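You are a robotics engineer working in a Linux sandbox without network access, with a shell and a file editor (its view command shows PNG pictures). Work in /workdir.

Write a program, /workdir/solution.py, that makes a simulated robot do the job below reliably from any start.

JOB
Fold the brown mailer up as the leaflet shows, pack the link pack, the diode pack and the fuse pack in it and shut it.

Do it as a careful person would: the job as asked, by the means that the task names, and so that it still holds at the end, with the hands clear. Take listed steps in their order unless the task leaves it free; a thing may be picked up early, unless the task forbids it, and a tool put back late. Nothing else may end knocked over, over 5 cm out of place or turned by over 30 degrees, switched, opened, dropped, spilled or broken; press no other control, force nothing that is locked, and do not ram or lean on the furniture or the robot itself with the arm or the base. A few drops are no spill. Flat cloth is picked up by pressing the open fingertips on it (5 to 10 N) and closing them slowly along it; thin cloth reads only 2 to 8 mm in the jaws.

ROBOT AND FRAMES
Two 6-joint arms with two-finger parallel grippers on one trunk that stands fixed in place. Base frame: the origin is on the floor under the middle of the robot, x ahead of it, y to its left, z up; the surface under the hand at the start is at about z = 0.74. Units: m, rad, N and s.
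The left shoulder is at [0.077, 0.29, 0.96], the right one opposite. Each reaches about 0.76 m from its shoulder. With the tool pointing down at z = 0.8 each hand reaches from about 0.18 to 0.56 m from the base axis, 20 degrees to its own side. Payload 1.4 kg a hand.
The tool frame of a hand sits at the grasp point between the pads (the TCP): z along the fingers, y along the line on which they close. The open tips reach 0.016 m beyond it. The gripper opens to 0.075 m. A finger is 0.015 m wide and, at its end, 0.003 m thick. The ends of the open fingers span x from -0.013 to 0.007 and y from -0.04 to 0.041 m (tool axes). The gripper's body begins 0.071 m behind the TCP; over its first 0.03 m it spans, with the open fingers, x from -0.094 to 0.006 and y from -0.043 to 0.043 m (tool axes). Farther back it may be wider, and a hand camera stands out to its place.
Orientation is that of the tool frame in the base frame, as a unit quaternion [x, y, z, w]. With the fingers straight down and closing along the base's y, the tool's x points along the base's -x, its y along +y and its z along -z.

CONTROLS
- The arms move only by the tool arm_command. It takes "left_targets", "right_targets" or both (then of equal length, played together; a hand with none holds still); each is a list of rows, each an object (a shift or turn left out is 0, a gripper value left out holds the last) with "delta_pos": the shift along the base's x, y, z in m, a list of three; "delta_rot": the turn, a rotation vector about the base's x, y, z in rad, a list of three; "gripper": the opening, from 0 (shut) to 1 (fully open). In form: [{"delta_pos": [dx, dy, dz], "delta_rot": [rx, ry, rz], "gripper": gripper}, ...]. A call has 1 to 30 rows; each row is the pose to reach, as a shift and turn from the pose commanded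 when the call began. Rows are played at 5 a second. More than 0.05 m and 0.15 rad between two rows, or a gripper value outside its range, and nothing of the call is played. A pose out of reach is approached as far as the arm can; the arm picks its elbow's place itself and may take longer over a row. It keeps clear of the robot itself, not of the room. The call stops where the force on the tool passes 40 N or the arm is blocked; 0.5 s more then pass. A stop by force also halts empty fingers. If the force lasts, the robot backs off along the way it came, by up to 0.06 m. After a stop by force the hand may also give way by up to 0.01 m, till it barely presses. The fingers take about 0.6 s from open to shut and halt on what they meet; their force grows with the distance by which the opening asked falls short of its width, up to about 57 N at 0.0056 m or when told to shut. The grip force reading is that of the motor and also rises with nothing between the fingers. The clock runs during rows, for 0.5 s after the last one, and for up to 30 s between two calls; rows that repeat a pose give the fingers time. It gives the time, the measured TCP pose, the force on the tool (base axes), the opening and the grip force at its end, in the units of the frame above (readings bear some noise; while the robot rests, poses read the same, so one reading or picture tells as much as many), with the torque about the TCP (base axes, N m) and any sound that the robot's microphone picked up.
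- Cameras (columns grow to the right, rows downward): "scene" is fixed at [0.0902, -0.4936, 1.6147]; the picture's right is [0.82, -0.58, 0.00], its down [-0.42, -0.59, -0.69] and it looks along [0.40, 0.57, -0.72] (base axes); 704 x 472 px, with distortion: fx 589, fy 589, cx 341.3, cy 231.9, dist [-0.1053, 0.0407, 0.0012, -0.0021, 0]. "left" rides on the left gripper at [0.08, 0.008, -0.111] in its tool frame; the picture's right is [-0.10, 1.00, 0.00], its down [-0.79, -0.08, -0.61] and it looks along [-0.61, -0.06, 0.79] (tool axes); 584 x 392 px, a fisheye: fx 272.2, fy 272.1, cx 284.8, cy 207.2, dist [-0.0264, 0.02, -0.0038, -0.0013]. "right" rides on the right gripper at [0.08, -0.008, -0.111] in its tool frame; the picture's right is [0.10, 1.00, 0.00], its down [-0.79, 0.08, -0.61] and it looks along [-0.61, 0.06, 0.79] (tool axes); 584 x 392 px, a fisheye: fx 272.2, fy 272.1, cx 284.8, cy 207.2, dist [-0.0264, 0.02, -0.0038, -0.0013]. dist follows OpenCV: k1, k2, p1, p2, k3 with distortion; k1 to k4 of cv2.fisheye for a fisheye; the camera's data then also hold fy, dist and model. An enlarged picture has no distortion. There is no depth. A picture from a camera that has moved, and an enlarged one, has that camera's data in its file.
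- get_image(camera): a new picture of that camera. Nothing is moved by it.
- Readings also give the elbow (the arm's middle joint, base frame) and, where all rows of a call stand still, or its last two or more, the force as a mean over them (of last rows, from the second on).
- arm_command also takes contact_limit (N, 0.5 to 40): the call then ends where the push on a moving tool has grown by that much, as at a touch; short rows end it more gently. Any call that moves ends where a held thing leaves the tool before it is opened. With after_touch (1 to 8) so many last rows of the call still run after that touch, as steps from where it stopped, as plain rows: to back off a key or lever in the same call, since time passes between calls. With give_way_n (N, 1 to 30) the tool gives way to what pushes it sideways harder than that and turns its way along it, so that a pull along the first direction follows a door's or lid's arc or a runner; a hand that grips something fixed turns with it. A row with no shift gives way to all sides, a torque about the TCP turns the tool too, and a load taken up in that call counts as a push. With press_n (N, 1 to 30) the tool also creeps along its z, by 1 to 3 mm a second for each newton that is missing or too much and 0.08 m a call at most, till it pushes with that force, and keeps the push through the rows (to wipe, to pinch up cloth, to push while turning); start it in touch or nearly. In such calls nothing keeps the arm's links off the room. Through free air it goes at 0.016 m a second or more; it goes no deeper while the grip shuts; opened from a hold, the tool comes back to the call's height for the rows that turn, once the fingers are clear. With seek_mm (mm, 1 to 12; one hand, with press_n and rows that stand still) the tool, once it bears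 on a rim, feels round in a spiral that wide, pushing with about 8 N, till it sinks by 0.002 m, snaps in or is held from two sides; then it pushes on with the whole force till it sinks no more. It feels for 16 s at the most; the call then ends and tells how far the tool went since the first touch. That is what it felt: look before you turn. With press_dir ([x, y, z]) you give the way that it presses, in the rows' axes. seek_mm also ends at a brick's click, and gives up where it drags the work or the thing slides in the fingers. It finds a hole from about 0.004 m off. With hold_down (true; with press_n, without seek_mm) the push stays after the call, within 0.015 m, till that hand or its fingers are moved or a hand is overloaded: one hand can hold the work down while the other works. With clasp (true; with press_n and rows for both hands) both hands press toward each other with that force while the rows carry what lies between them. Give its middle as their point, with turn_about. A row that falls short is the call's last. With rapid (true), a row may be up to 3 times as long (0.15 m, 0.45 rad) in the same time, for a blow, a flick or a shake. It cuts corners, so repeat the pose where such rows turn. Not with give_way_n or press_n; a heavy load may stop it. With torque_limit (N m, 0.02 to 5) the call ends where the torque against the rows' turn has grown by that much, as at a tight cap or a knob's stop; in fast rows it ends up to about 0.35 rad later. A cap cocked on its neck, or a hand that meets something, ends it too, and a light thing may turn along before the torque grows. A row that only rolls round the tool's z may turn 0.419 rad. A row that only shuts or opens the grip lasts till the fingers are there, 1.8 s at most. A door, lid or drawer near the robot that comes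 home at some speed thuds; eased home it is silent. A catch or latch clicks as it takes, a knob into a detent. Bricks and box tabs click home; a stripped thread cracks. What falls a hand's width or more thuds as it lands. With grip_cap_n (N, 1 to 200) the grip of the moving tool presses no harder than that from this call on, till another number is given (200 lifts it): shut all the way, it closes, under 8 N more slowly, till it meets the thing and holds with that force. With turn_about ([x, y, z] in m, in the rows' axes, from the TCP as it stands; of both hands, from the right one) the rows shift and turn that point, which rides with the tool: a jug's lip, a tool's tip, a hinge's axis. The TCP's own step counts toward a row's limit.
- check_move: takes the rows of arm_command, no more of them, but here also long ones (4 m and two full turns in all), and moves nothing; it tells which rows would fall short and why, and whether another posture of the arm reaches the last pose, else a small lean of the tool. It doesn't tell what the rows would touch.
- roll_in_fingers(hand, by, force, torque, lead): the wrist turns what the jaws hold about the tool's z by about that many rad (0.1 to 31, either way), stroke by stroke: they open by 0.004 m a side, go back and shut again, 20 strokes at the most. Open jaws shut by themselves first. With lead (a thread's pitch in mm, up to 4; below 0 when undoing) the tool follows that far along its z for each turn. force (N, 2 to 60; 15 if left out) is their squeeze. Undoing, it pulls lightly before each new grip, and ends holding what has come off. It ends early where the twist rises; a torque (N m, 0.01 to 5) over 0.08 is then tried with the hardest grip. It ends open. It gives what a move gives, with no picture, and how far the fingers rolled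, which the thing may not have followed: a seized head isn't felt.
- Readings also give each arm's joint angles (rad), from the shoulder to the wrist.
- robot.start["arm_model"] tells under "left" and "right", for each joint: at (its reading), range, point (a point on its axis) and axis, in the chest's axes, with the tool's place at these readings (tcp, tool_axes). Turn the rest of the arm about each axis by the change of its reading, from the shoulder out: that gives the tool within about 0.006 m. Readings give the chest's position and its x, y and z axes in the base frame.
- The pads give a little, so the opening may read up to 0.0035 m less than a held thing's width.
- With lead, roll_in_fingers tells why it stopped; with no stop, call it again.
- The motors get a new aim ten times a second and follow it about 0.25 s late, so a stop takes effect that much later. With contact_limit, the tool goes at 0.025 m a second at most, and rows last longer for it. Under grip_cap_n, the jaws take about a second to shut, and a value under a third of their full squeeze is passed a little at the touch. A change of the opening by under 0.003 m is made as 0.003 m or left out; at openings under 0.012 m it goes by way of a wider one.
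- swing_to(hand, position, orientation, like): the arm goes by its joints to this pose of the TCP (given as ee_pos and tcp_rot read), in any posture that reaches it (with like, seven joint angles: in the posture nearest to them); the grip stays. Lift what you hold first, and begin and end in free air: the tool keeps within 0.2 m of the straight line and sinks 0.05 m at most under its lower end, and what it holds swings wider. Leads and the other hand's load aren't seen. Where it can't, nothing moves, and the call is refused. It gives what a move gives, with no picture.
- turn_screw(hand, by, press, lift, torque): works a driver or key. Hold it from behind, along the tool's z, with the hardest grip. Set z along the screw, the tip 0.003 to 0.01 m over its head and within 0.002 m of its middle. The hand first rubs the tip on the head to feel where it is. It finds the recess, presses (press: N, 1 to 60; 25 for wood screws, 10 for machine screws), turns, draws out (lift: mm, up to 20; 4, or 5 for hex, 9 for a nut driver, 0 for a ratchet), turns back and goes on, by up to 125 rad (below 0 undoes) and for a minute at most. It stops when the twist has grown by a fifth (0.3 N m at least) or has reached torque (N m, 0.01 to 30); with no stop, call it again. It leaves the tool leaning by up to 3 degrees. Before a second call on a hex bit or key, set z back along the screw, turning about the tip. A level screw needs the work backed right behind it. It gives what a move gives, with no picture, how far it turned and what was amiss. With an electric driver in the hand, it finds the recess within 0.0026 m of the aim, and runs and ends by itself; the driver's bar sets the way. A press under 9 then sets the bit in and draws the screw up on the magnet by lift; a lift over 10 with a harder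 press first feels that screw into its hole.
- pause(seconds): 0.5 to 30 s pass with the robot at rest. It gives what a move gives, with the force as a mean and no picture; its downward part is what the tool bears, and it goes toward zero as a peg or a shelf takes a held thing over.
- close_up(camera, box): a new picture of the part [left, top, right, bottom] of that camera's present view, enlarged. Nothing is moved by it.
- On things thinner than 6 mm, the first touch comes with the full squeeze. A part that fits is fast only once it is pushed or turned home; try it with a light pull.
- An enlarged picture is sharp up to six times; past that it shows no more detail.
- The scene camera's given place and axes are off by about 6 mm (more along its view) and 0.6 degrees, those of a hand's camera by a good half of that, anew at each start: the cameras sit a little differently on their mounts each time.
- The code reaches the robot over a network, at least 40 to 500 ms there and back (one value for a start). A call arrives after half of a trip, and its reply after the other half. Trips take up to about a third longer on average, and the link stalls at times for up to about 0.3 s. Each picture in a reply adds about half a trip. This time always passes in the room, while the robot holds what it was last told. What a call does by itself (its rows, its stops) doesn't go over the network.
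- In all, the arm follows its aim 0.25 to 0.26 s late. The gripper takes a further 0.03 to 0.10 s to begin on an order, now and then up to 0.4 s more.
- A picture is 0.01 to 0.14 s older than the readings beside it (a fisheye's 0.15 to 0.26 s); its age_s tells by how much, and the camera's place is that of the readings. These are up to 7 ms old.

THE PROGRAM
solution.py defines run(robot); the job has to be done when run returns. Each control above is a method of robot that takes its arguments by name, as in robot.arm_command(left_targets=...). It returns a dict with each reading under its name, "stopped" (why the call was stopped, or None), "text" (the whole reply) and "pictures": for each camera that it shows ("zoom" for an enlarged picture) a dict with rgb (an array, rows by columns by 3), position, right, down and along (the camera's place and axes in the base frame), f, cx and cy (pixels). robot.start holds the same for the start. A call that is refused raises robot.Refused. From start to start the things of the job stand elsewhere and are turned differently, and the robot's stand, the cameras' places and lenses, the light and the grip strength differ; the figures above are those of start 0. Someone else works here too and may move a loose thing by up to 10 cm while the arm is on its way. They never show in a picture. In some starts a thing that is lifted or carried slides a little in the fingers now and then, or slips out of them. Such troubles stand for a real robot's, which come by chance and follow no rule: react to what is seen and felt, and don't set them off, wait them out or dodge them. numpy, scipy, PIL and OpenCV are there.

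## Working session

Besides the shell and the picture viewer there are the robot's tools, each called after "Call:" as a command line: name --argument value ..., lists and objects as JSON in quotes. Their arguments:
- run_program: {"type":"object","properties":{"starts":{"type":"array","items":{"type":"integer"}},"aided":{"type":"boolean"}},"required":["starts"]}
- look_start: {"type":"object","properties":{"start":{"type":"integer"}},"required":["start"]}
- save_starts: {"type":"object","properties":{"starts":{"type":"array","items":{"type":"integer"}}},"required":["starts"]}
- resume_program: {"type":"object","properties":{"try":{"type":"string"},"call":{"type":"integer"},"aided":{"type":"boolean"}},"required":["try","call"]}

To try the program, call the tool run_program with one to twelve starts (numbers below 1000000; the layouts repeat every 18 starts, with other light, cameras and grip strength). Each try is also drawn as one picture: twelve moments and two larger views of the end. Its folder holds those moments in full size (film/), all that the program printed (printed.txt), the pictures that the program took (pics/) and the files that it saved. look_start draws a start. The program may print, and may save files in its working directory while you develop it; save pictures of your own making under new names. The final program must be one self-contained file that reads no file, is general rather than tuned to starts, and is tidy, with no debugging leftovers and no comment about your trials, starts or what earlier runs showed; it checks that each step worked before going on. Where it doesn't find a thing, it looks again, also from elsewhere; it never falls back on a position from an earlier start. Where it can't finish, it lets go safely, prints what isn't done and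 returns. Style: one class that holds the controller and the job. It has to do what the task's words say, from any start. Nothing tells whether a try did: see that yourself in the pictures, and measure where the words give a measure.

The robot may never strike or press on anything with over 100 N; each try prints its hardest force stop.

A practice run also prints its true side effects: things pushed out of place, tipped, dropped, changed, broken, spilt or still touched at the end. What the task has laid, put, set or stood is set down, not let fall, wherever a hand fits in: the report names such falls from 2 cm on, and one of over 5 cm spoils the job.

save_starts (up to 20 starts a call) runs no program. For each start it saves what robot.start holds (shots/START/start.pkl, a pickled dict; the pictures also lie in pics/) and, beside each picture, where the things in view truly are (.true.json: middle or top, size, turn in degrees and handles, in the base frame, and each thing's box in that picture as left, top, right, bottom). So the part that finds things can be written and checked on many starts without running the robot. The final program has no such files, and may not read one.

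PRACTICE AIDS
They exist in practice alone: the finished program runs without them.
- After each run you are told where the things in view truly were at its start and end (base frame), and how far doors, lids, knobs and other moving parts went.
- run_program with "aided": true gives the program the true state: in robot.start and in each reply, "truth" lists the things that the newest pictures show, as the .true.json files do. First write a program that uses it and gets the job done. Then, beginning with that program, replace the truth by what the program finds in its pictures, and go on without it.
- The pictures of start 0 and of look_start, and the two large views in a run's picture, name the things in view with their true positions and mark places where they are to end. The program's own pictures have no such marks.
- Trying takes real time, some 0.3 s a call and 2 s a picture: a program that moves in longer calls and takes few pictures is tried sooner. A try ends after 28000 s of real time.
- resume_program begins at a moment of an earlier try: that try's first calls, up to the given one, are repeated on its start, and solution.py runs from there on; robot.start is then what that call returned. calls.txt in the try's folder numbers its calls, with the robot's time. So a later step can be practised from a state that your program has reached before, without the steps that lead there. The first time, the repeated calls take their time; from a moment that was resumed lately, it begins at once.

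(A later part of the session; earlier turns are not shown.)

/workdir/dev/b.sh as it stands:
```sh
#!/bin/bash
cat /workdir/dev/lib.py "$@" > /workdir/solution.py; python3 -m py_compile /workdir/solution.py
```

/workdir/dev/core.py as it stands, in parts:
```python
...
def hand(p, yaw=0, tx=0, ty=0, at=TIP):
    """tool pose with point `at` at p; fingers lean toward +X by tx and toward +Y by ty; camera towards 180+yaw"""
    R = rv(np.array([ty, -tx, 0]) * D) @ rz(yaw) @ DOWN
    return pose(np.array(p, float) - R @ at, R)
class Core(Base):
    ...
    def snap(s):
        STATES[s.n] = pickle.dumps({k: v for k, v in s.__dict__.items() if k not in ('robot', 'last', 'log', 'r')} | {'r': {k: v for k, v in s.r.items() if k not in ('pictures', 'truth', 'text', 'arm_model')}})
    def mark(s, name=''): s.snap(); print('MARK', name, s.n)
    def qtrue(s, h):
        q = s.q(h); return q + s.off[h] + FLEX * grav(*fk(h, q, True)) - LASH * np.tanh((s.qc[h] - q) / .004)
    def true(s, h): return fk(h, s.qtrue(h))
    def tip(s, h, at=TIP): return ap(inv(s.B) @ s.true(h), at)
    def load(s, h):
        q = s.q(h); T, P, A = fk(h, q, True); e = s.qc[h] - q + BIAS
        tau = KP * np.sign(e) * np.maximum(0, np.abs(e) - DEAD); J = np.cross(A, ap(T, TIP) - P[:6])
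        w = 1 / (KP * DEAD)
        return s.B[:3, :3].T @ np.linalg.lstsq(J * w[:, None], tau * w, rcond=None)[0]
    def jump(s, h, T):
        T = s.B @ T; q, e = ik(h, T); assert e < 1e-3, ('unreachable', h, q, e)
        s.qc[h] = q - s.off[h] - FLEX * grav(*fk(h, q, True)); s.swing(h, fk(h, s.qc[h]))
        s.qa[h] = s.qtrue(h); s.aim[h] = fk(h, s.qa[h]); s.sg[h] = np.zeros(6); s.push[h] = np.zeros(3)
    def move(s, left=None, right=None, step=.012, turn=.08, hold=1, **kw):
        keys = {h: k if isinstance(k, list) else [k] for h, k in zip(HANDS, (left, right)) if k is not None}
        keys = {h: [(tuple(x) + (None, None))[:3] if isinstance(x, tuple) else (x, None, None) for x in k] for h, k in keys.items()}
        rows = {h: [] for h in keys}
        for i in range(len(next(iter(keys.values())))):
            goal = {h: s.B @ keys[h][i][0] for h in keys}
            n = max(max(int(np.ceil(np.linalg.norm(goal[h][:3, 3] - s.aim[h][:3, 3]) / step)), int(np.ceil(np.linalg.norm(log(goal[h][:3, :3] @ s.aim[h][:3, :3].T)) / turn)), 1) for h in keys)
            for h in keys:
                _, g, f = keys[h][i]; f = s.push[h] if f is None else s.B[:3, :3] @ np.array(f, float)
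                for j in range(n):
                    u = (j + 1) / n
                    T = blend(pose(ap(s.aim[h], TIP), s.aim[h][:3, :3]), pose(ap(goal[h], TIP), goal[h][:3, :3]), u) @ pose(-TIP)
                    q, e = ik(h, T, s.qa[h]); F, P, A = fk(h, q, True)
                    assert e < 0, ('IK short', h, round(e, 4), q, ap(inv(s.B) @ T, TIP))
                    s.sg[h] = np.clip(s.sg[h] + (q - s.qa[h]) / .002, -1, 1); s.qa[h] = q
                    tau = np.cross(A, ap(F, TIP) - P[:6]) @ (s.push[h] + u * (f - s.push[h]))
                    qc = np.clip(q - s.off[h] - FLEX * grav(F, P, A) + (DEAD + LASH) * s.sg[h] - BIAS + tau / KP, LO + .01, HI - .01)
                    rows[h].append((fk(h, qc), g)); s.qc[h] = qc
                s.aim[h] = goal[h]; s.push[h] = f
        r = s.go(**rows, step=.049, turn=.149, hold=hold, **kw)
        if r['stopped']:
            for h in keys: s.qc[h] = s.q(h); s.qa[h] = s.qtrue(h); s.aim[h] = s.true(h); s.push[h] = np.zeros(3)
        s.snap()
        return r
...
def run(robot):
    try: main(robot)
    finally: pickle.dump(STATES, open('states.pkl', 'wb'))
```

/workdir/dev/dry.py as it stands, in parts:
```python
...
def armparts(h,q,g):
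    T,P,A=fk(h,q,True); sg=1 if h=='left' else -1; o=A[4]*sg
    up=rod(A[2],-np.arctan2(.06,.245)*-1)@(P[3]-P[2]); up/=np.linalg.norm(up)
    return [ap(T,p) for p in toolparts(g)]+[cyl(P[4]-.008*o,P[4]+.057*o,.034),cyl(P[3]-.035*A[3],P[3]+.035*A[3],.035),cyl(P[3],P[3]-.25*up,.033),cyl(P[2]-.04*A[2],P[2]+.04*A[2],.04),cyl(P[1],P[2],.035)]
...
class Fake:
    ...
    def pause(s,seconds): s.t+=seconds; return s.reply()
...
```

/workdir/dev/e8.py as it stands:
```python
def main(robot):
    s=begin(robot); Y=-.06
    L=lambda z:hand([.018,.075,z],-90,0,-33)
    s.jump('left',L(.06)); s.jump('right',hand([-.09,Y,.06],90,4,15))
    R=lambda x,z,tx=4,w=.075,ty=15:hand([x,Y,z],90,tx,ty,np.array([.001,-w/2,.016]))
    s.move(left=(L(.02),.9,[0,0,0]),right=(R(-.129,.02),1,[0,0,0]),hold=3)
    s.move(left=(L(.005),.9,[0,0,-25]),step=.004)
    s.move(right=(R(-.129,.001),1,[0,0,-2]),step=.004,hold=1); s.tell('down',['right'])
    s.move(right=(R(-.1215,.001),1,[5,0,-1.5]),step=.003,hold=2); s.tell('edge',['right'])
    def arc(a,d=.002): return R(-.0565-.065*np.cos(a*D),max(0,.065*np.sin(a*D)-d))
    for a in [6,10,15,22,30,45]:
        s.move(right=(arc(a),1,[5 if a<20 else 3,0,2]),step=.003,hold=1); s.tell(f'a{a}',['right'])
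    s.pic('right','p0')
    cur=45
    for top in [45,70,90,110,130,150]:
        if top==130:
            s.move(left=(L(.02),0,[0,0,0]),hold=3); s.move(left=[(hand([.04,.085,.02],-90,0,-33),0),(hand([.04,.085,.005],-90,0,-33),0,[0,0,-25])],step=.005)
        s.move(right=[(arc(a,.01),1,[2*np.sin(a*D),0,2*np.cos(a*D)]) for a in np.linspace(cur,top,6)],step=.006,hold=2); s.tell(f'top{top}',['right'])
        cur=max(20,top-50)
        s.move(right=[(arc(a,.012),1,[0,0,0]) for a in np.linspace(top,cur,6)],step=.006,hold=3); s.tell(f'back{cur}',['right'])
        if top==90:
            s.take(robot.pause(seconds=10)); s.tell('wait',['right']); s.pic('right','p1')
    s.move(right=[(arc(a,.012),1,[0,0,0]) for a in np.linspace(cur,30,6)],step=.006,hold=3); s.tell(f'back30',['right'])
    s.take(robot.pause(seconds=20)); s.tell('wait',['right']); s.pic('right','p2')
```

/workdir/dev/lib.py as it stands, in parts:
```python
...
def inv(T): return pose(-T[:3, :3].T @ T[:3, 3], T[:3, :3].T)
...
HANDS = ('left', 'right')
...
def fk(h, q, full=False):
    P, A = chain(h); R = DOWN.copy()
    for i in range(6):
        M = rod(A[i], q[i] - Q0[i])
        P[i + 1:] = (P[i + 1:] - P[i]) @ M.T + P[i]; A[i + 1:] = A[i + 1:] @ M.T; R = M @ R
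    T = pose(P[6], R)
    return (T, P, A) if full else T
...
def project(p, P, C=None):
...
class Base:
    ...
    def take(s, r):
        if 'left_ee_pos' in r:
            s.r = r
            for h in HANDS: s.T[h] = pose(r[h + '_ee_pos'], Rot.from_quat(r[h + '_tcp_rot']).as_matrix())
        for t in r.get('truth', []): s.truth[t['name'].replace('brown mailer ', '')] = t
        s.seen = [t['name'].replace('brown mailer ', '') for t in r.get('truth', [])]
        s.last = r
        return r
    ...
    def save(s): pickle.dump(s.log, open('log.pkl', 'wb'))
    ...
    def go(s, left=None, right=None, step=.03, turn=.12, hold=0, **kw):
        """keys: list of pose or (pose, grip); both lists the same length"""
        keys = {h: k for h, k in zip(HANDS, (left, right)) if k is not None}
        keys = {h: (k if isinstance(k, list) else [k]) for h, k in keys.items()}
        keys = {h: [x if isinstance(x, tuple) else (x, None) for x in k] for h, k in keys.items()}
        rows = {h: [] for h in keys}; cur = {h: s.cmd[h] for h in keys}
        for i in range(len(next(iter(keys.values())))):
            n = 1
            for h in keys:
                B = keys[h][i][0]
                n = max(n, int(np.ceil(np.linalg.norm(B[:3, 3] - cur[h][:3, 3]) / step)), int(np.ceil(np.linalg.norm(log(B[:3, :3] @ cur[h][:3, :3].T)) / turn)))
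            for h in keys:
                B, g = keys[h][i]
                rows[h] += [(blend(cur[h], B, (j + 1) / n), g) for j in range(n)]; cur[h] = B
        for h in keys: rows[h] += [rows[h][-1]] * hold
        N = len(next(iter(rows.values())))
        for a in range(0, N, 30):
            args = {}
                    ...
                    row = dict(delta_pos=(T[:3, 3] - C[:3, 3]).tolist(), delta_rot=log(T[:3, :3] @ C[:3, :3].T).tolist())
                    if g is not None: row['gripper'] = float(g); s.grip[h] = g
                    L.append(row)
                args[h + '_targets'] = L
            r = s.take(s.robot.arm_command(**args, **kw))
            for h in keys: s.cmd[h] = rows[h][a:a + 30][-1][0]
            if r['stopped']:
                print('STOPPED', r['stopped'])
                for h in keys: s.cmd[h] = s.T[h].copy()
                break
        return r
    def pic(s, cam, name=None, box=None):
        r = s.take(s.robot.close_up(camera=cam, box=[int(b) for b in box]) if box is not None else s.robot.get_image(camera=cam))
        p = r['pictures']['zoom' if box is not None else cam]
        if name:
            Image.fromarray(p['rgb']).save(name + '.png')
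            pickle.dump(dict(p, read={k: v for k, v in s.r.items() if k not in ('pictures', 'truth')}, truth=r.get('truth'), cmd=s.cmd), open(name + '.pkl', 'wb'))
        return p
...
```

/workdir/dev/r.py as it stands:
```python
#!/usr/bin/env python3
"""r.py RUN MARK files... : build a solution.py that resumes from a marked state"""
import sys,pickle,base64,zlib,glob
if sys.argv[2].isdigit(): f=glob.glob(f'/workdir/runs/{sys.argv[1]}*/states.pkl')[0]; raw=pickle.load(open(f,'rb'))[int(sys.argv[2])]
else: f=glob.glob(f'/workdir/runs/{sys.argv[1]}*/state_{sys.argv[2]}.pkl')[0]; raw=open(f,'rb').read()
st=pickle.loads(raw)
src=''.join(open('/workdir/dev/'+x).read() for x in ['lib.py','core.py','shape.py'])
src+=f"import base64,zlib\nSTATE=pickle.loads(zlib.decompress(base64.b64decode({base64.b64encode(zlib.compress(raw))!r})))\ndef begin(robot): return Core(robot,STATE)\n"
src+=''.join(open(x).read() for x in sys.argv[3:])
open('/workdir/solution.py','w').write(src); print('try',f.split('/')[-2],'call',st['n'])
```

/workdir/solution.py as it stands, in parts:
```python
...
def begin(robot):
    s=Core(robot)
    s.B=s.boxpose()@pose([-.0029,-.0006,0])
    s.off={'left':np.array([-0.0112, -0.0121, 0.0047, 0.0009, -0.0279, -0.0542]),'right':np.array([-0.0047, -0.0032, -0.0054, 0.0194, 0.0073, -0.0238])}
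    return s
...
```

```bash
cd /workdir && python3 - <<'E'
exec(open('dev/lib.py').read()); exec(open('dev/core.py').read())
S=pickle.load(open('runs/011_start0/states.pkl','rb'))
for n,raw in S.items():
    s=pickle.loads(raw)
    for h in HANDS:
        if h=='left' and n not in (3,4,24,25): continue
        q=np.delete(s['r'][h+'_joint angles'],2)
        print(n,h[0],np.round(q,2),np.round((s['qc'][h]-q)*1000).astype(int),np.round(s['sg'][h],1),s['r'][h+'_contact_force'])
E
cat runs/011_start0/calls.txt | head -8 | cut -c1-300
```

```text
3 l [ 0.31  0.72  1.71  0.57  1.04 -1.28] [ -5  23  12 -14 -20 -16] [-0.5  1.   1.  -1.  -1.  -1. ] [-0.1, -1.1, 2.0]
3 r [ 1.06  0.5   2.09  0.26  1.52 -0.39] [ 9 21  7 -8 17 18] [ 1.  1.  1. -1.  1.  1.] [1.9, 0.5, 2.1]
4 l [ 0.31  0.75  1.72  0.57  1.04 -1.29] [0 0 0 0 0 0] [-0.5  1.   1.  -1.  -1.  -1. ] [-1.3, 0.7, 3.1]
4 r [ 1.05  0.5   2.09  0.26  1.52 -0.39] [11 22  7 -8 19 20] [ 1.  1.  1. -1.  1.  1.] [-0.1, -1.0, -0.3]
5 r [ 1.05  0.53  2.1   0.22  1.52 -0.39] [ 13  46  16 -28  19  19] [ 1.  1.  1. -1.  1.  1.] [-0.3, 0.9, 5.2]
6 r [ 1.01  0.54  2.07  0.2   1.55 -0.45] [  0  40 -12 -23  31   5] [-1.  1. -1.  1. -1. -1.] [-2.6, -3.3, 1.6]
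7 r [ 1.    0.51  2.05  0.19  1.56 -0.45] [  1 -11  -4 -19  30   3] [-1. -1. -1.  1. -1. -1.] [0.4, 0.0, -2.2]
8 r [ 1.    0.5   2.05  0.19  1.56 -0.45] [  0 -12  -8  -2  29   4] [-1. -1. -1.  1. -1. -1.] [-0.3, -0.3, -3.9]
9 r [ 1.    0.48  2.04  0.21  1.56 -0.45] [ -1 -14  -2   3  28   4] [-1. -1. -1.  1. -1. -1.] [-1.7, -0.4, -4.3]
10 r [ 1.    0.47  2.04  0.26  1.54 -0.45] [  0 -13  -7   8   3   6] [-1. -1. -1.  1. -1. -1.] [-1.4, 0.7, -3.6]
11 r [ 0.99  0.45  2.02  0.29  1.54 -0.46] [  2 -14  -7   8   7   2] [-1. -1. -1.  1. -1. -1.] [-0.6, 1.1, -3.9]
12 r [ 0.96  0.44  1.98  0.35  1.53 -0.48] [  1 -17  -4   6   9   2] [-1. -1. -1.  1. -1. -1.] [-1.2, -0.1, -3.2]
14 r [ 0.97  0.47  1.99  0.34  1.51 -0.48] [  4  34  27 -26  -1   7] [-1.  1.  1. -1. -1. -1.] [0.1, 0.3, 2.1]
15 r [ 1.02  0.52  2.06  0.26  1.5  -0.43] [ 12  40  21 -29  30  29] [ 1.  1.  1. -1.  1.  1.] [1.6, 0.5, 2.7]
16 r [ 0.92  0.47  1.92  0.42  1.5  -0.53] [-1 35 -3  2  4 -3] [-1.  1. -1.  1. -1. -1.] [-5.1, -4.5, 1.0]
17 r [ 1.02  0.52  2.07  0.25  1.5  -0.42] [ 10  40  18 -22  30  24] [ 1.  1.  1. -1.  1.  1.] [1.0, 0.1, 1.7]
18 r [ 0.86  0.5   1.86  0.44  1.49 -0.58] [ -1  39 -14  13   3   0] [-1.  1. -1.  1. -1. -1.] [-4.2, -3.9, 1.2]
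19 r [ 0.99  0.49  2.01  0.34  1.49 -0.46] [ 15  33  28 -32  32  30] [ 1.  1.  1. -1.  1.  1.] [1.3, 0.1, 2.5]
20 r [ 0.99  0.49  2.02  0.34  1.49 -0.46] [ 13  33  26 -32  31  29] [ 1.  1.  1. -1.  1.  1.] [0.5, -0.2, 2.9]
22 r [ 0.82  0.56  1.79  0.48  1.47 -0.62] [ 0 32 -2  2  5  1] [-1.  1. -1.  1. -1. -1.] [-5.0, -3.4, -0.2]
23 r [ 0.95  0.46  1.96  0.4   1.48 -0.5 ] [ 13 -12  27 -25  30  29] [ 1. -1.  1. -1.  1.  1.] [3.9, 4.6, -1.5]
24 l [ 0.31  0.72  1.7   0.58  1.03 -1.28] [ -4 -35  -9   8 -15  13] [-0.7 -1.  -1.   1.  -1.   1. ] [1.8, -0.5, -3.4]
24 r [ 0.95  0.46  1.96  0.4   1.48 -0.5 ] [ 13 -12  25 -25  30  28] [ 1. -1.  1. -1.  1.  1.] [4.1, 4.2, -1.4]
25 l [ 0.27  0.84  1.6   0.64  1.04 -1.33] [ -3 139  71   1 128 -10] [-1.  1.  1. -1. -1. -1.] [-1.9, 0.4, 27.3]
25 r [ 0.95  0.46  1.96  0.4   1.48 -0.5 ] [ 13 -11  25 -23  30  28] [ 1. -1.  1. -1.  1.  1.] [3.3, 4.6, -1.3]
26 r [ 0.78  0.62  1.75  0.47  1.46 -0.66] [ -2  39 -16 -21   1   0] [-1.  1. -1. -1. -1. -1.] [-5.0, -4.3, 1.5]
27 r [ 0.9   0.48  1.89  0.46  1.47 -0.55] [ 11 -16  27 -26  31  32] [ 1. -1.  1. -1.  1.  1.] [4.8, 3.9, -0.9]
28 r [ 0.76  0.69  1.71  0.46  1.44 -0.68] [ -5  38  -7 -28   2  -7] [-1.  1. -1. -1. -1. -1.] [-5.1, -4.6, 2.2]
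29 r [ 0.85  0.52  1.82  0.49  1.45 -0.59] [ 14 -16  30 -27  35  29] [ 1. -1.  1. -1.  1.  1.] [5.2, 3.9, -0.5]
30 r [ 1.01  0.5   2.05  0.29  1.49 -0.44] [ 12  40  19 -18  33  31] [ 1.  1.  1. -1.  1.  1.] [0.8, -0.4, 2.9]
31 r [ 1.01  0.5   2.05  0.29  1.5  -0.44] [ 11  37  13 -18  31  30] [ 1.  1.  1. -1.  1.  1.] [1.1, -0.3, 2.4]
1 1.5 s swing_to
2 3.4 s swing_to
3 6.3 s arm_command
4 7.6 s arm_command
5 9.5 s arm_command
6 11.2 s arm_command
7 12.6 s arm_command
8 13.9 s arm_command
```

```bash
cd /workdir && python3 - <<'E'
s=open('dev/lib.py').read()
s=s.replace("for h in keys: s.cmd[h] = s.T[h].copy()\n                break","for h in HANDS: s.cmd[h] = s.T[h].copy()\n                break")
open('dev/lib.py','w').write(s)
s=open('dev/core.py').read()
s=s.replace("for h in keys: s.qc[h] = s.q(h); s.qa[h]","for h in HANDS: s.qc[h] = s.q(h); s.qa[h]")
s=s.replace("""            for h in keys:
                _, g, f = keys[h][i]; f =""","""            n = max([n] + [int(np.ceil(np.linalg.norm(s.B[:3, :3] @ np.array(keys[h][i][2], float) - s.push[h]) / 4)) for h in keys if keys[h][i][2] is not None])
            for h in keys:
                _, g, f = keys[h][i]; f =""")
s=s.replace("""        s.snap()
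        return r
    def tell""","""        s.snap()
        if r['stopped'] and 'contact_limit' not in kw: s.tell('STOP'); raise SystemExit
        return r
    def tell""")
s=s.replace("    try: main(robot)\n","    try: main(robot)\n    except SystemExit: pass\n")
open('dev/core.py','w').write(s)
s=open('dev/e8.py').read()
s=s.replace("s.move(left=(L(.005),.9,[0,0,-25]),step=.004)","s.move(left=[(L(.005),.9,[0,0,-2]),(L(.005),.9,[0,0,-22])],step=.004); s.tell('hold',['left'])")
s=s.replace("(hand([.04,.085,.005],-90,0,-33),0,[0,0,-25])","(hand([.04,.085,.005],-90,0,-33),0,[0,0,-2]),(hand([.04,.085,.005],-90,0,-33),0,[0,0,-22])")
s=s.replace("    s.pic('right','p0')\n","    s.pic('right','p0')\n    if s.truth['front wall']['now']<20: return\n")
open('dev/e8.py','w').write(s)
E
dev/b.sh dev/core.py dev/shape.py dev/cal_0.py dev/e8.py && python3 dev/dry.py 0
```

```text
  !! arm gap 19 t=4.0
dry ok, t= 24
```

Call:
run_program --starts '[0]' --aided true

```text
start 0: the program ran to its end; ended at 22 s after 13 calls; force stops 0; side effects: mailer is still touched; picture: runs/012_start0/film.png
truly, at the start (base frame, m): brown mailer middle [0.42, 0.045, 0.741], turned -96.0 degrees; link pack middle [0.505, -0.244, 0.748], turned 4.0 degrees; brown mailer inside top [0.424, 0.045, 0.743], turned -96.0 degrees; diode pack middle [0.607, -0.185, 0.748], turned 57.0 degrees; fuse pack middle [0.552, 0.317, 0.748], turned -154.0 degrees; brown mailer left front ear middle [0.346, 0.178, 0.741], turned to -0.0 degrees (shut 90.0, open 0.0); brown mailer front wall middle [0.332, 0.054, 0.741], turned to 0.0 degrees (shut 90.0, open 0.0); brown mailer left outer wall middle [0.434, 0.181, 0.741], turned to -0.0 degrees (shut 90.0, open 0.0); brown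 mailer left wall top middle [0.438, 0.216, 0.741], turned to 0.0 degrees (shut 90.0, open 0.0); brown mailer left inner wall middle [0.441, 0.251, 0.741], turned to 0.0 degrees (shut 90.0, open 0.0); brown mailer right front ear middle [0.321, -0.07, 0.741], turned to -0.0 degrees (shut 90.0, open 0.0); two-stud strip middle [0.36, -0.405, 0.745], turned -5.0 degrees; brown mailer left back ear middle [0.52, 0.161, 0.741], turned to 0.0 degrees (shut 90.0, open 0.0); brown mailer back wall middle [0.509, 0.036, 0.741], turned to -0.0 degrees (shut 90.0, open 0.0); brown mailer right outer wall middle [0.407, -0.09, 0.741], turned to -0.0 degrees (shut 90.0, open 0.0); three-stud strip middle [0.4, -0.35, 0.745], turned 1.0 degrees
truly, at the end (base frame, m): brown mailer middle [0.421, 0.045, 0.741], turned -95.0 degrees; link pack middle [0.505, -0.244, 0.748], turned 4.0 degrees; brown mailer inside top [0.425, 0.044, 0.743], turned -95.0 degrees; diode pack middle [0.607, -0.185, 0.748], turned 57.0 degrees; fuse pack middle [0.552, 0.317, 0.748], turned -154.0 degrees; brown mailer left outer wall middle [0.434, 0.18, 0.742], turned to 0.0 degrees (shut 90.0, open 0.0); brown mailer left back ear middle [0.52, 0.161, 0.742], turned to 0.0 degrees (shut 90.0, open 0.0); brown mailer front wall middle [0.333, 0.053, 0.742], turned to 0.3 degrees (shut 90.0, open 0.0); brown mailer left wall top middle [0.437, 0.216, 0.742], turned to -0.0 degrees (shut 90.0, open 0.0); brown mailer right front ear middle [0.323, -0.072, 0.742], turned to 0.0 degrees (shut 90.0, open 0.0); brown mailer left front ear middle [0.346, 0.177, 0.742], turned to 0.0 degrees (shut 90.0, open 0.0); brown mailer back wall middle [0.51, 0.037, 0.741], turned to 0.0 degrees (shut 90.0, open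 0.0); brown mailer left inner wall middle [0.441, 0.251, 0.742], turned to -0.0 degrees (shut 90.0, open 0.0); brown mailer right outer wall middle [0.409, -0.091, 0.742], turned to 0.2 degrees (shut 90.0, open 0.0); brown mailer left lid wing middle [0.608, 0.144, 0.742], turned to 0.0 degrees (shut 90.0, open 0.0); brown mailer right wall top middle [0.406, -0.126, 0.742], turned to -0.0 degrees (shut 90.0, open 0.0)
truly, parts that move: brown mailer left front ear turns from 90 (shut) to 0 (open) degrees: -0 at the start, -0 to -0 on the way, 0 at the end; brown mailer front wall turns from 90 (shut) to 0 (open) degrees: 0 at the start, 0 to 0.3 on the way, 0.3 at the end; brown mailer left outer wall turns from 90 (shut) to 0 (open) degrees: -0 at the start, -0 to -0 on the way, 0 at the end; brown mailer left wall top turns from 90 (shut) to 0 (open) degrees: 0 at the start, 0 to 0 on the way, -0 at the end; brown mailer left inner wall turns from 90 (shut) to 0 (open) degrees: 0 at the start, 0 to 0 on the way, -0 at the end; brown mailer right front ear turns from 90 (shut) to 0 (open) degrees: -0 at the start, -0 to -0 on the way, 0 at the end; brown mailer left back ear turns from 90 (shut) to 0 (open) degrees: 0 at the start, 0 to 0 on the way, 0 at the end; brown mailer back wall turns from 90 (shut) to 0 (open) degrees: -0 at the start, -0 to -0 on the way, 0 at the end
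#4 hold l tip=[11.4 76.6 0.5] e=[-6.6 1.6 -4.5] F=[0.8 -0.7 -19.7] w=67.8,0.0 box=[3 1],0,t0
#5 down r tip=[-167.9 -65.6 0.7] e=[-1.5 -5.9 2.3] F=[0.7 1.2 -4.7] w=74.9,0.1 box=[3 1],0,t0
#6 edge r tip=[-160.4 -64.7 1.5] e=[-1.5 -5. 3.1] F=[4. 1. -5.1] w=74.2,0.1 box=[3 1],0,t0
#7 a6 r tip=[-159.1 -64.6 2.7] e=[-0.5 -4.9 0.5] F=[3.5 0.5 0.5] w=74.6,0.1 box=[4 1],0,t0
#8 a10 r tip=[-133.4 -49.3 19.9] e=[24.6 10.4 13.2] F=[0.2 0. -0.5] w=74.9,0.1 box=[4 1],1,t0
#9 a15 r tip=[-130.4 -44.6 25.6] e=[26.2 15. 13.4] F=[0.4 0.1 -1. ] w=74.9,0.0 box=[4 1],1,t0
#10 a22 r tip=[-133. -49. 30.8] e=[21.1 10.7 11. ] F=[-0. -0.1 -0. ] w=74.9,0.2 box=[4 1],1,t0
#11 a30 r tip=[-129.7 -50.1 37.1] e=[20.5 9.5 9.2] F=[-0.1 -0.2 0.5] w=74.9,0.0 box=[4 1],1,t0
#12 a45 r tip=[-119.2 -50.2 51.2] e=[20.7 9.5 9.8] F=[0. -0. 0.] w=74.9,0.1 box=[4 1],1,t0
```

```bash
cd /workdir && cat > dev/e9.py <<'E'
def main(robot):
    s=begin(robot); Y=-.05
    s.move(right=(inv(s.B)@s.aim['right'],1),hold=3)
    s.move(right=(inv(s.B)@s.aim['right'],1,[0,0,0]),hold=1)
    L=lambda z:hand([.018,.075,z],-90,0,-33)
    R=lambda x,z,tx=4,w=.075,ty=8:hand([x,Y,z],90,tx,ty,np.array([.001,-w/2,.016]))
    s.move(right=[(R(-.135,.035,-10),1),(R(-.135,.02),1)],hold=1); s.tell('free',['right'])
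    s.jump('left',L(.08))
    s.move(left=[(L(.02),.9,[0,0,0]),(L(.005),.9,[0,0,-2]),(L(.005),.9,[0,0,-22])],step=.006); s.tell('hold',['left'])
    s.move(right=(R(-.13,.002),1,[0,0,0]),step=.004,hold=1); s.tell('down',['right'])
    s.move(right=(R(-.12,.002),1,[6,0,0]),step=.003,hold=2); s.tell('edge',['right'])
    def arc(a,d=.007): return R(-.0565-.065*np.cos(a*D),max(0,.065*np.sin(a*D)-d))
    for a in [10,15,22,30,45]:
        s.move(right=(arc(a),1,[6 if a<25 else 3,0,2]),step=.003,hold=1); s.tell(f'a{a}',['right'])
    s.pic('right','p0')
    if s.truth['front wall']['now']<20: return
    cur=45
    for top in [45,70,90,110,130,150]:
        if top==130:
            s.move(left=(L(.02),0,[0,0,0]),hold=3); s.move(left=[(hand([.04,.085,.02],-90,0,-33),0),(hand([.04,.085,.005],-90,0,-33),0,[0,0,-2]),(hand([.04,.085,.005],-90,0,-33),0,[0,0,-22])],step=.005)
        s.move(right=[(arc(a,.012),1,[2*np.sin(a*D),0,2*np.cos(a*D)]) for a in np.linspace(cur,top,6)],step=.006,hold=2); s.tell(f'top{top}',['right'])
        cur=max(20,top-60)
        s.move(right=[(arc(a,.015),1,[0,0,0]) for a in np.linspace(top,cur,6)],step=.006,hold=3); s.tell(f'back{cur}',['right'])
        if top==90:
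            s.take(robot.pause(seconds=10)); s.tell('wait',['right']); s.pic('right','p1')
    s.move(right=[(arc(a,.015),1,[0,0,0]) for a in np.linspace(cur,30,6)],step=.006,hold=3); s.tell(f'back30',['right'])
    s.take(robot.pause(seconds=20)); s.tell('wait',['right']); s.pic('right','p2')
E
dev/r.py 010 36 dev/e9.py && python3 dev/dry.py 0
```

```text
try 010_start0 call 36
dry ok, t= 119
```

Call:
resume_program --try "010_start0" --call 36 --aided true

```text
start 0: the program ran to its end; ended at 84 s after 13 calls; force stops 0; side effects: mailer is still touched; picture: runs/013_start0/film.png
truly, at the start (base frame, m): brown mailer middle [0.42, 0.045, 0.741], turned -96.0 degrees; link pack middle [0.505, -0.244, 0.748], turned 4.0 degrees; brown mailer inside top [0.424, 0.045, 0.743], turned -96.0 degrees; diode pack middle [0.607, -0.185, 0.748], turned 57.0 degrees; fuse pack middle [0.552, 0.317, 0.748], turned -154.0 degrees; brown mailer left front ear middle [0.346, 0.178, 0.741], turned to -0.0 degrees (shut 90.0, open 0.0); brown mailer front wall middle [0.332, 0.054, 0.741], turned to 0.0 degrees (shut 90.0, open 0.0); brown mailer left outer wall middle [0.434, 0.181, 0.741], turned to -0.0 degrees (shut 90.0, open 0.0); brown mailer left wall top middle [0.438, 0.216, 0.741], turned to 0.0 degrees (shut 90.0, open 0.0); brown mailer left inner wall middle [0.441, 0.251, 0.741], turned to 0.0 degrees (shut 90.0, open 0.0); brown mailer right front ear middle [0.321, -0.07, 0.741], turned to -0.0 degrees (shut 90.0, open 0.0); two-stud strip middle [0.36, -0.405, 0.745], turned -5.0 degrees; brown mailer left back ear middle [0.52, 0.161, 0.741], turned to 0.0 degrees (shut 90.0, open 0.0); brown mailer back wall middle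 [0.509, 0.036, 0.741], turned to -0.0 degrees (shut 90.0, open 0.0); brown mailer right outer wall middle [0.407, -0.09, 0.741], turned to -0.0 degrees (shut 90.0, open 0.0); three-stud strip middle [0.4, -0.35, 0.745], turned 1.0 degrees
truly, at the end (base frame, m): brown mailer middle [0.423, 0.042, 0.741], turned -93.0 degrees; link pack middle [0.505, -0.244, 0.748], turned 4.0 degrees; brown mailer inside top [0.427, 0.041, 0.743], turned -93.0 degrees; diode pack middle [0.607, -0.185, 0.748], turned 57.0 degrees; fuse pack middle [0.552, 0.317, 0.748], turned -154.0 degrees; brown mailer left outer wall middle [0.43, 0.177, 0.741], turned to 0.0 degrees (shut 90.0, open 0.0); brown mailer front wall middle [0.334, 0.047, 0.745], turned to 7.0 degrees (shut 90.0, open 0.0); brown mailer left back ear middle [0.517, 0.161, 0.742], turned to 0.0 degrees (shut 90.0, open 0.0); brown mailer left wall top middle [0.432, 0.213, 0.742], turned to -0.0 degrees (shut 90.0, open 0.0); brown mailer right front ear middle [0.328, -0.078, 0.745], turned to 0.0 degrees (shut 90.0, open 0.0); brown mailer left front ear middle [0.342, 0.171, 0.745], turned to 0.0 degrees (shut 90.0, open 0.0); brown mailer back wall middle [0.512, 0.036, 0.741], turned to 0.0 degrees (shut 90.0, open 0.0); brown mailer left inner wall middle [0.434, 0.248, 0.742], turned to -0.0 degrees (shut 90.0, open 0.0); brown mailer left lid wing middle [0.605, 0.147, 0.742], turned to 0.0 degrees (shut 90.0, open 0.0); brown mailer right outer wall middle [0.415, -0.094, 0.742], turned to 0.0 degrees (shut 90.0, open 0.0); brown mailer lid middle [0.599, 0.031, 0.742], turned to -0.0 degrees (shut 90.0, open 0.0)
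truly, parts that move: brown mailer left front ear turns from 90 (shut) to 0 (open) degrees: -0 at the start, -0 to -0 on the way, 0 at the end; brown mailer front wall turns from 90 (shut) to 0 (open) degrees: 0 at the start, 0 to 24.6 on the way, 7 at the end; brown mailer left outer wall turns from 90 (shut) to 0 (open) degrees: -0 at the start, -0 to 0.1 on the way, 0 at the end; brown mailer left wall top turns from 90 (shut) to 0 (open) degrees: 0 at the start, 0 to 0 on the way, -0 at the end; brown mailer left inner wall turns from 90 (shut) to 0 (open) degrees: 0 at the start, 0 to 0 on the way, -0 at the end; brown mailer right front ear turns from 90 (shut) to 0 (open) degrees: -0 at the start, -0 to -0 on the way, 0 at the end; brown mailer left back ear turns from 90 (shut) to 0 (open) degrees: 0 at the start, 0 to 0 on the way, 0 at the end; brown mailer back wall turns from 90 (shut) to 0 (open) degrees: -0 at the start, -0.1 to -0 on the way, 0 at the end
#39 free r tip=[-173.2 -50.2 19.6] e=[-0.8 -0.4 2.2] F=[0.2 0.1 -0. ] w=74.9,0.1 box=[1 -2],1,t0 fw=6
#41 hold l tip=[11.9 78.2 0.3] e=[-6.1 3.2 -4.7] F=[0.8 -0.8 -19.7] w=67.2,0.0 box=[1 -2],1,t0 fw=6
#42 down r tip=[-170.2 -54.2 0.5] e=[-2.8 -4.4 1.1] F=[0.7 0.5 -2.2] w=74.9,0.1 box=[1 -2],1,t0 fw=6
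#43 edge r tip=[-160.4 -55.1 1. ] e=[-3. -5.3 1.6] F=[5.2 0.4 -3.7] w=74.2,0.1 box=[3 -1],1,t0 fw=6
#44 a10 r tip=[-159.3 -55.2 4.6] e=[-1.4 -5.4 2.9] F=[4.5 0.6 -0.2] w=74.6,0.0 box=[3 -1],1,t0 fw=8
#45 a15 r tip=[-157.4 -55.7 8.8] e=[-0.7 -5.9 1.6] F=[4.6 0.3 0.4] w=74.6,0.0 box=[4 -2],2,t0 fw=12
#46 a22 r tip=[-153.9 -58.1 14.5] e=[0.2 -8.3 -0.3] F=[4. 0.3 3.1] w=74.6,0.1 box=[5 -2],3,t0 fw=17
#47 a30 r tip=[-141.1 -48. 30.1] e=[9.1 1.9 7.2] F=[0.4 0.2 -0.5] w=74.9,0.1 box=[6 -2],3,t0 fw=7
#48 a45 r tip=[-124.9 -41.1 45.4] e=[15. 8.8 9. ] F=[0.1 -0. -0.2] w=74.9,0.2 box=[6 -2],3,t0 fw=7
```

```bash
cd /workdir && cat > dev/e9.py <<'E'
def main(robot):
    s=begin(robot); Y=.075
    L=lambda x,z,tx=25:hand([x,Y,z],-90,tx,-20,np.array([.001,.003,.016]))
    s.jump('left',L(-.15,.05)); s.move(left=[(L(-.15,.05),0),(L(-.15,.05),0),(L(-.14,.008),0),(L(-.108,.006),0)],hold=2); s.tell('under',['left'])
    s.move(right=(inv(s.B)@s.aim['right'],1),hold=3); s.tell('open',['left'])
    s.move(right=(inv(s.B)@s.aim['right'],1,[0,0,0]),hold=1)
    R=lambda z,g=.9,x=.018:hand([x,-.02,z],90,0,28)
    s.move(right=[(hand([-.1,-.03,.06],90,-10,0),1),(R(.05),.9),(R(.02),.9),(R(.005),.9,[0,0,-2]),(R(.005),.9,[0,0,-22])],hold=1); s.tell('hold',['right'])
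    def arc(a,r=.052):
        return L(-.0565-r*np.cos(a*D)-.002,max(.006,r*np.sin(a*D)-.012*np.cos(a*D)),np.interp(a,[25,90],[25,20]))
    cur=20
    for top in [45,70,90,110,130,150]:
        if top==130:
            Q=lambda z:hand([.042,-.03,z],90,0,28)
            s.move(right=(R(.02),0,[0,0,0]),hold=3); s.move(right=[(Q(.02),0),(Q(.005),0,[0,0,-2]),(Q(.005),0,[0,0,-22])],step=.005)
        s.move(left=[(arc(a),0,[3*np.sin(a*D),0,3*np.cos(a*D)]) for a in np.linspace(cur,top,6)],step=.006,hold=2); s.tell(f'top{top}',['left'])
        cur=max(20,top-60)
        s.move(left=[(arc(a),0,[0,0,0]) for a in np.linspace(top,cur,6)],step=.006,hold=3); s.tell(f'back{cur}',['left'])
        if top==90:
            s.take(robot.pause(seconds=10)); s.tell('wait',['left']); s.pic('left','p1')
    s.move(left=[(arc(a),0,[0,0,0]) for a in np.linspace(cur,20,6)],step=.006,hold=3); s.tell(f'back20',['left'])
    s.take(robot.pause(seconds=20)); s.tell('wait',['left']); s.pic('left','p2')
E
dev/r.py 010 36 dev/e9.py && python3 dev/dry.py 0
```

```text
try 010_start0 call 36
  !! arm gap 17 t=3.6
  !! arm gap 6 t=4.2
  !! arm gap 3 t=5.8
  !! arm gap 3 t=7.4
  !! arm gap 2 t=8.0
  !! arm gap 1 t=9.6
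  !! arm gap 4 t=10.4
dry ok, t= 101
```

```bash
cd /workdir && sed -i 's/Y=.075/Y=.09/; s/-90,tx,-20,/-90,tx,-30,/' dev/e9.py && dev/r.py 010 36 dev/e9.py && python3 dev/dry.py 0
```

```text
try 010_start0 call 36
  !! arm gap 13 t=4.2
  !! arm gap 8 t=5.8
  !! arm gap 12 t=7.4
  !! arm gap 1 t=8.0
  !! arm gap 0 t=9.6
  !! arm gap 10 t=10.4
dry ok, t= 101
```

```bash
cd /workdir && sed -i 's/hand(\[-.1,-.03,.06\],90,-10,0)/hand([-.075,-.045,.065],90,-15,12)/' dev/e9.py && dev/r.py 010 36 dev/e9.py && python3 dev/dry.py 0
```

```text
try 010_start0 call 36
  !! arm gap 13 t=4.2
  !! arm gap 8 t=5.8
  !! arm gap 12 t=7.4
  !! arm gap 1 t=8.0
dry ok, t= 101
```

Call:
resume_program --try "010_start0" --call 36 --aided true

```text
start 0: the program ran to its end; ended at 63 s after 2 calls; force stops 1, the hardest at 40 N; side effects: none; picture: runs/014_start0/film.png
truly, at the start (base frame, m): brown mailer middle [0.42, 0.045, 0.741], turned -96.0 degrees; link pack middle [0.505, -0.244, 0.748], turned 4.0 degrees; brown mailer inside top [0.424, 0.045, 0.743], turned -96.0 degrees; diode pack middle [0.607, -0.185, 0.748], turned 57.0 degrees; fuse pack middle [0.552, 0.317, 0.748], turned -154.0 degrees; brown mailer left front ear middle [0.346, 0.178, 0.741], turned to -0.0 degrees (shut 90.0, open 0.0); brown mailer front wall middle [0.332, 0.054, 0.741], turned to 0.0 degrees (shut 90.0, open 0.0); brown mailer left outer wall middle [0.434, 0.181, 0.741], turned to -0.0 degrees (shut 90.0, open 0.0); brown mailer left wall top middle [0.438, 0.216, 0.741], turned to 0.0 degrees (shut 90.0, open 0.0); brown mailer left inner wall middle [0.441, 0.251, 0.741], turned to 0.0 degrees (shut 90.0, open 0.0); brown mailer right front ear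 middle [0.321, -0.07, 0.741], turned to -0.0 degrees (shut 90.0, open 0.0); two-stud strip middle [0.36, -0.405, 0.745], turned -5.0 degrees; brown mailer left back ear middle [0.52, 0.161, 0.741], turned to 0.0 degrees (shut 90.0, open 0.0); brown mailer back wall middle [0.509, 0.036, 0.741], turned to -0.0 degrees (shut 90.0, open 0.0); brown mailer right outer wall middle [0.407, -0.09, 0.741], turned to -0.0 degrees (shut 90.0, open 0.0); three-stud strip middle [0.4, -0.35, 0.745], turned 1.0 degrees
truly, at the end (base frame, m): brown mailer middle [0.419, 0.045, 0.741], turned -96.0 degrees; link pack middle [0.505, -0.244, 0.748], turned 4.0 degrees; brown mailer inside top [0.423, 0.044, 0.743], turned -96.0 degrees; diode pack middle [0.607, -0.185, 0.748], turned 57.0 degrees; fuse pack middle [0.552, 0.317, 0.748], turned -154.0 degrees; brown mailer front wall middle [0.334, 0.053, 0.755], turned to 25.0 degrees (shut 90.0, open 0.0); brown mailer left front ear middle [0.347, 0.178, 0.755], turned to 0.0 degrees (shut 90.0, open 0.0); brown mailer right front ear middle [0.323, -0.071, 0.755], turned to 0.0 degrees (shut 90.0, open 0.0); brown mailer right outer wall middle [0.406, -0.091, 0.742], turned to 0.1 degrees (shut 90.0, open 0.0); brown mailer left outer wall middle [0.432, 0.18, 0.742], turned to 0.1 degrees (shut 90.0, open 0.0); brown mailer right wall top middle [0.402, -0.126, 0.742], turned to -0.0 degrees (shut 90.0, open 0.0); brown mailer left wall top middle [0.436, 0.216, 0.742], turned to -0.0 degrees (shut 90.0, open 0.0); brown mailer back wall middle [0.508, 0.036, 0.741], turned to -0.0 degrees (shut 90.0, open 0.0); brown mailer left inner wall middle [0.439, 0.251, 0.742], turned to -0.0 degrees (shut 90.0, open 0.0); brown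 mailer right back ear middle [0.494, -0.088, 0.742], turned to 0.0 degrees (shut 90.0, open 0.0); brown mailer right inner wall middle [0.399, -0.161, 0.742], turned to -0.0 degrees (shut 90.0, open 0.0)
truly, parts that move: brown mailer left front ear turns from 90 (shut) to 0 (open) degrees: -0 at the start, -0 to -0 on the way, 0 at the end; brown mailer front wall turns from 90 (shut) to 0 (open) degrees: 0 at the start, 0 to 25 on the way, 25 at the end; brown mailer left outer wall turns from 90 (shut) to 0 (open) degrees: -0 at the start, -0 to 0.1 on the way, 0.1 at the end; brown mailer left wall top turns from 90 (shut) to 0 (open) degrees: 0 at the start, 0 to 0 on the way, -0 at the end; brown mailer left inner wall turns from 90 (shut) to 0 (open) degrees: 0 at the start, 0 to 0 on the way, -0 at the end; brown mailer right front ear turns from 90 (shut) to 0 (open) degrees: -0 at the start, -0 to -0 on the way, 0 at the end; brown mailer left back ear turns from 90 (shut) to 0 (open) degrees: 0 at the start, 0 to 0 on the way, 0 at the end; brown mailer back wall turns from 90 (shut) to 0 (open) degrees: -0 at the start, -0 to -0 on the way, -0 at the end
STOPPED stopped in row 9 (left hand): the force on the tool passed its limit at 40 N (the readings are from after the stop); the commanded pose is now the measured one
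#38 STOP l tip=[-152.9 94.7 5.5] e=[0. 0. 0.] F=[0. 0. 0.] w=0.0,0.1 r tip=[-88.7 -30. 14.1] e=[0. 0. 0.] F=[0. 0. 0.] w=61.8,5.6 box=[2 0],0,t0 fw=25
```

View /workdir/runs/014_start0/film.png

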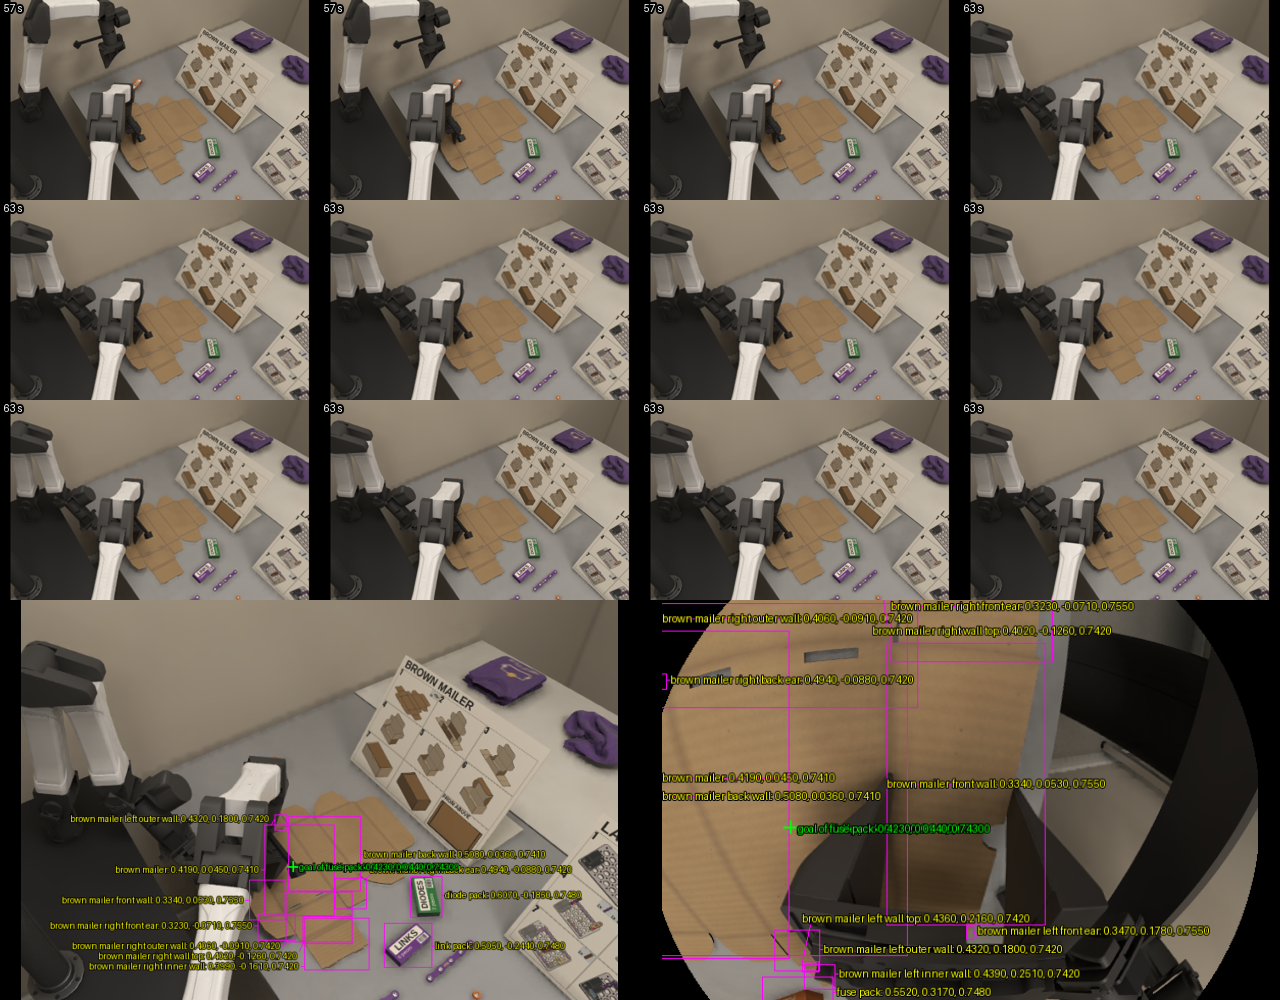

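```bash
cd /workdir && cat dev/rect.py && python3 - <<'E'
import sys; sys.argv=['x']
exec(open('dev/dry.py').read().split("if __name__")[0])
S=pickle.load(open('runs/014_start0/states.pkl','rb')); s=pickle.loads(S[38])
q=np.delete(s['r']['left_joint angles'],2); T,P,A=fk('left',q+s['off']['left'],True); print(q,P)
for i,p in enumerate(armparts('left',q+s['off']['left'],0)[-8:]): print(i,p.min(0),p.max(0))
ims=[]
for n in range(18):
    p=pickle.load(open(f'shots/{n}/start.pkl','rb'))['pictures']['scene']
    xs=np.arange(.3,-.1,-.002); ys=np.arange(.5,-.5,-.002); X,Y=np.meshgrid(xs,ys,indexing='ij')
    uv=project(p,np.stack([X,Y,np.full_like(X,.893)],-1)).astype(np.float32)
    im=cv2.remap(p['rgb'],uv[...,0],uv[...,1],1); im=(255*(im/255.)**.5).astype(np.uint8)
    for x in(.1,.15,.2): im[int((.3-x)/.002),::6]=(255,0,0)
    if n in (0,1,2,3,5,7,8,9): ims.append(im)
Image.fromarray(np.vstack([np.hstack(ims[i:i+2]) for i in range(0,8,2)])).save('pics/deck.png')
E
```

```text
import sys,json; sys.path.insert(0,'/workdir/dev')
from lib import *
def load(f):
    if f.endswith('.pkl'): return pickle.load(open(f,'rb'))
    p=json.load(open(f[:-4]+'.json')); p['rgb']=np.array(Image.open(f).convert('RGB')); return p
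def rectify(p,B,x0,x1,y0,y1,res,z=.003,C=None):
    X,Y=np.meshgrid(np.arange(x1,x0,-res),np.arange(y1,y0,-res),indexing='ij')
    uv=project(p,ap(B,np.stack([X,Y,0*X+z],-1)),C).astype(np.float32)
    return cv2.remap(p['rgb'],uv[...,0],uv[...,1],cv2.INTER_CUBIC)
def grid(im,x0,x1,y0,y1,res,step=.02):
    im=im.copy()
    for x in np.arange(np.ceil(x0/step),x1/step)*step:
        r=int(round((x1-x)/res)); cv2.line(im,(0,r),(12,r),(255,255,0),1); cv2.putText(im,f'{x*1000:.0f}',(14,r+4),0,.35,(255,255,0))
        for y in np.arange(np.ceil(y0/step),y1/step)*step: cv2.circle(im,(int(round((y1-y)/res)),r),1,(0,0,255),-1)
    for y in np.arange(np.ceil(y0/step),y1/step)*step:
        c=int(round((y1-y)/res)); cv2.putText(im,f'{y*1000:.0f}',(c-10,12),0,.35,(255,255,0))
    return im
if __name__=='__main__':
    p=load('runs/002_start0/pics/010_zoom.png'); B=pose([.42,.045,.74],rz(-6))
    a=(-.14,.31,-.26,.26,.0004)
    Image.fromarray(grid(rectify(p,B,*a),*a)).save('pics/m.png')
    p=load('runs/003_start10/pics/000_scene.png'); 
    a=(.1,1.1,-.6,.7,.0015)
    i1=grid(rectify(p,np.eye(4),*a,z=.74),*a,step=.1)
    p=load('shots/10/pics/000_left.png'); 
    i2=grid(rectify(p,np.eye(4),*a,z=.74),*a,step=.1)
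    Image.fromarray(np.hstack([i1,i2])).save('pics/m2.png')
[ 0.571  0.209  2.937 -0.609  1.342 -0.974] [[0.06   0.3    0.9191]
 [0.0769 0.2894 0.96  ]
 [0.1207 0.262  1.2189]
 [0.1722 0.2297 0.9741]
 [0.2356 0.19   0.9361]
 [0.22   0.1891 0.8854]
 [0.2722 0.1602 0.7609]]
0 [0.17   0.1423 0.8334] [0.2616 0.2488 0.9574]
1 [0.2231 0.2022 0.8144] [0.2513 0.2932 0.8706]
2 [0.2258 0.2774 0.7916] [0.27   0.3161 0.8393]
3 [0.2055 0.1352 0.9044] [0.2996 0.2235 0.996 ]
4 [0.1239 0.1815 0.9406] [0.2204 0.2779 1.0075]
5 [0.1387 0.1976 0.974 ] [0.2051 0.2622 1.2242]
6 [0.0656 0.2068 1.1807] [0.1758 0.3171 1.2571]
7 [0.0438 0.2272 0.9534] [0.1538 0.3242 1.2255]
```

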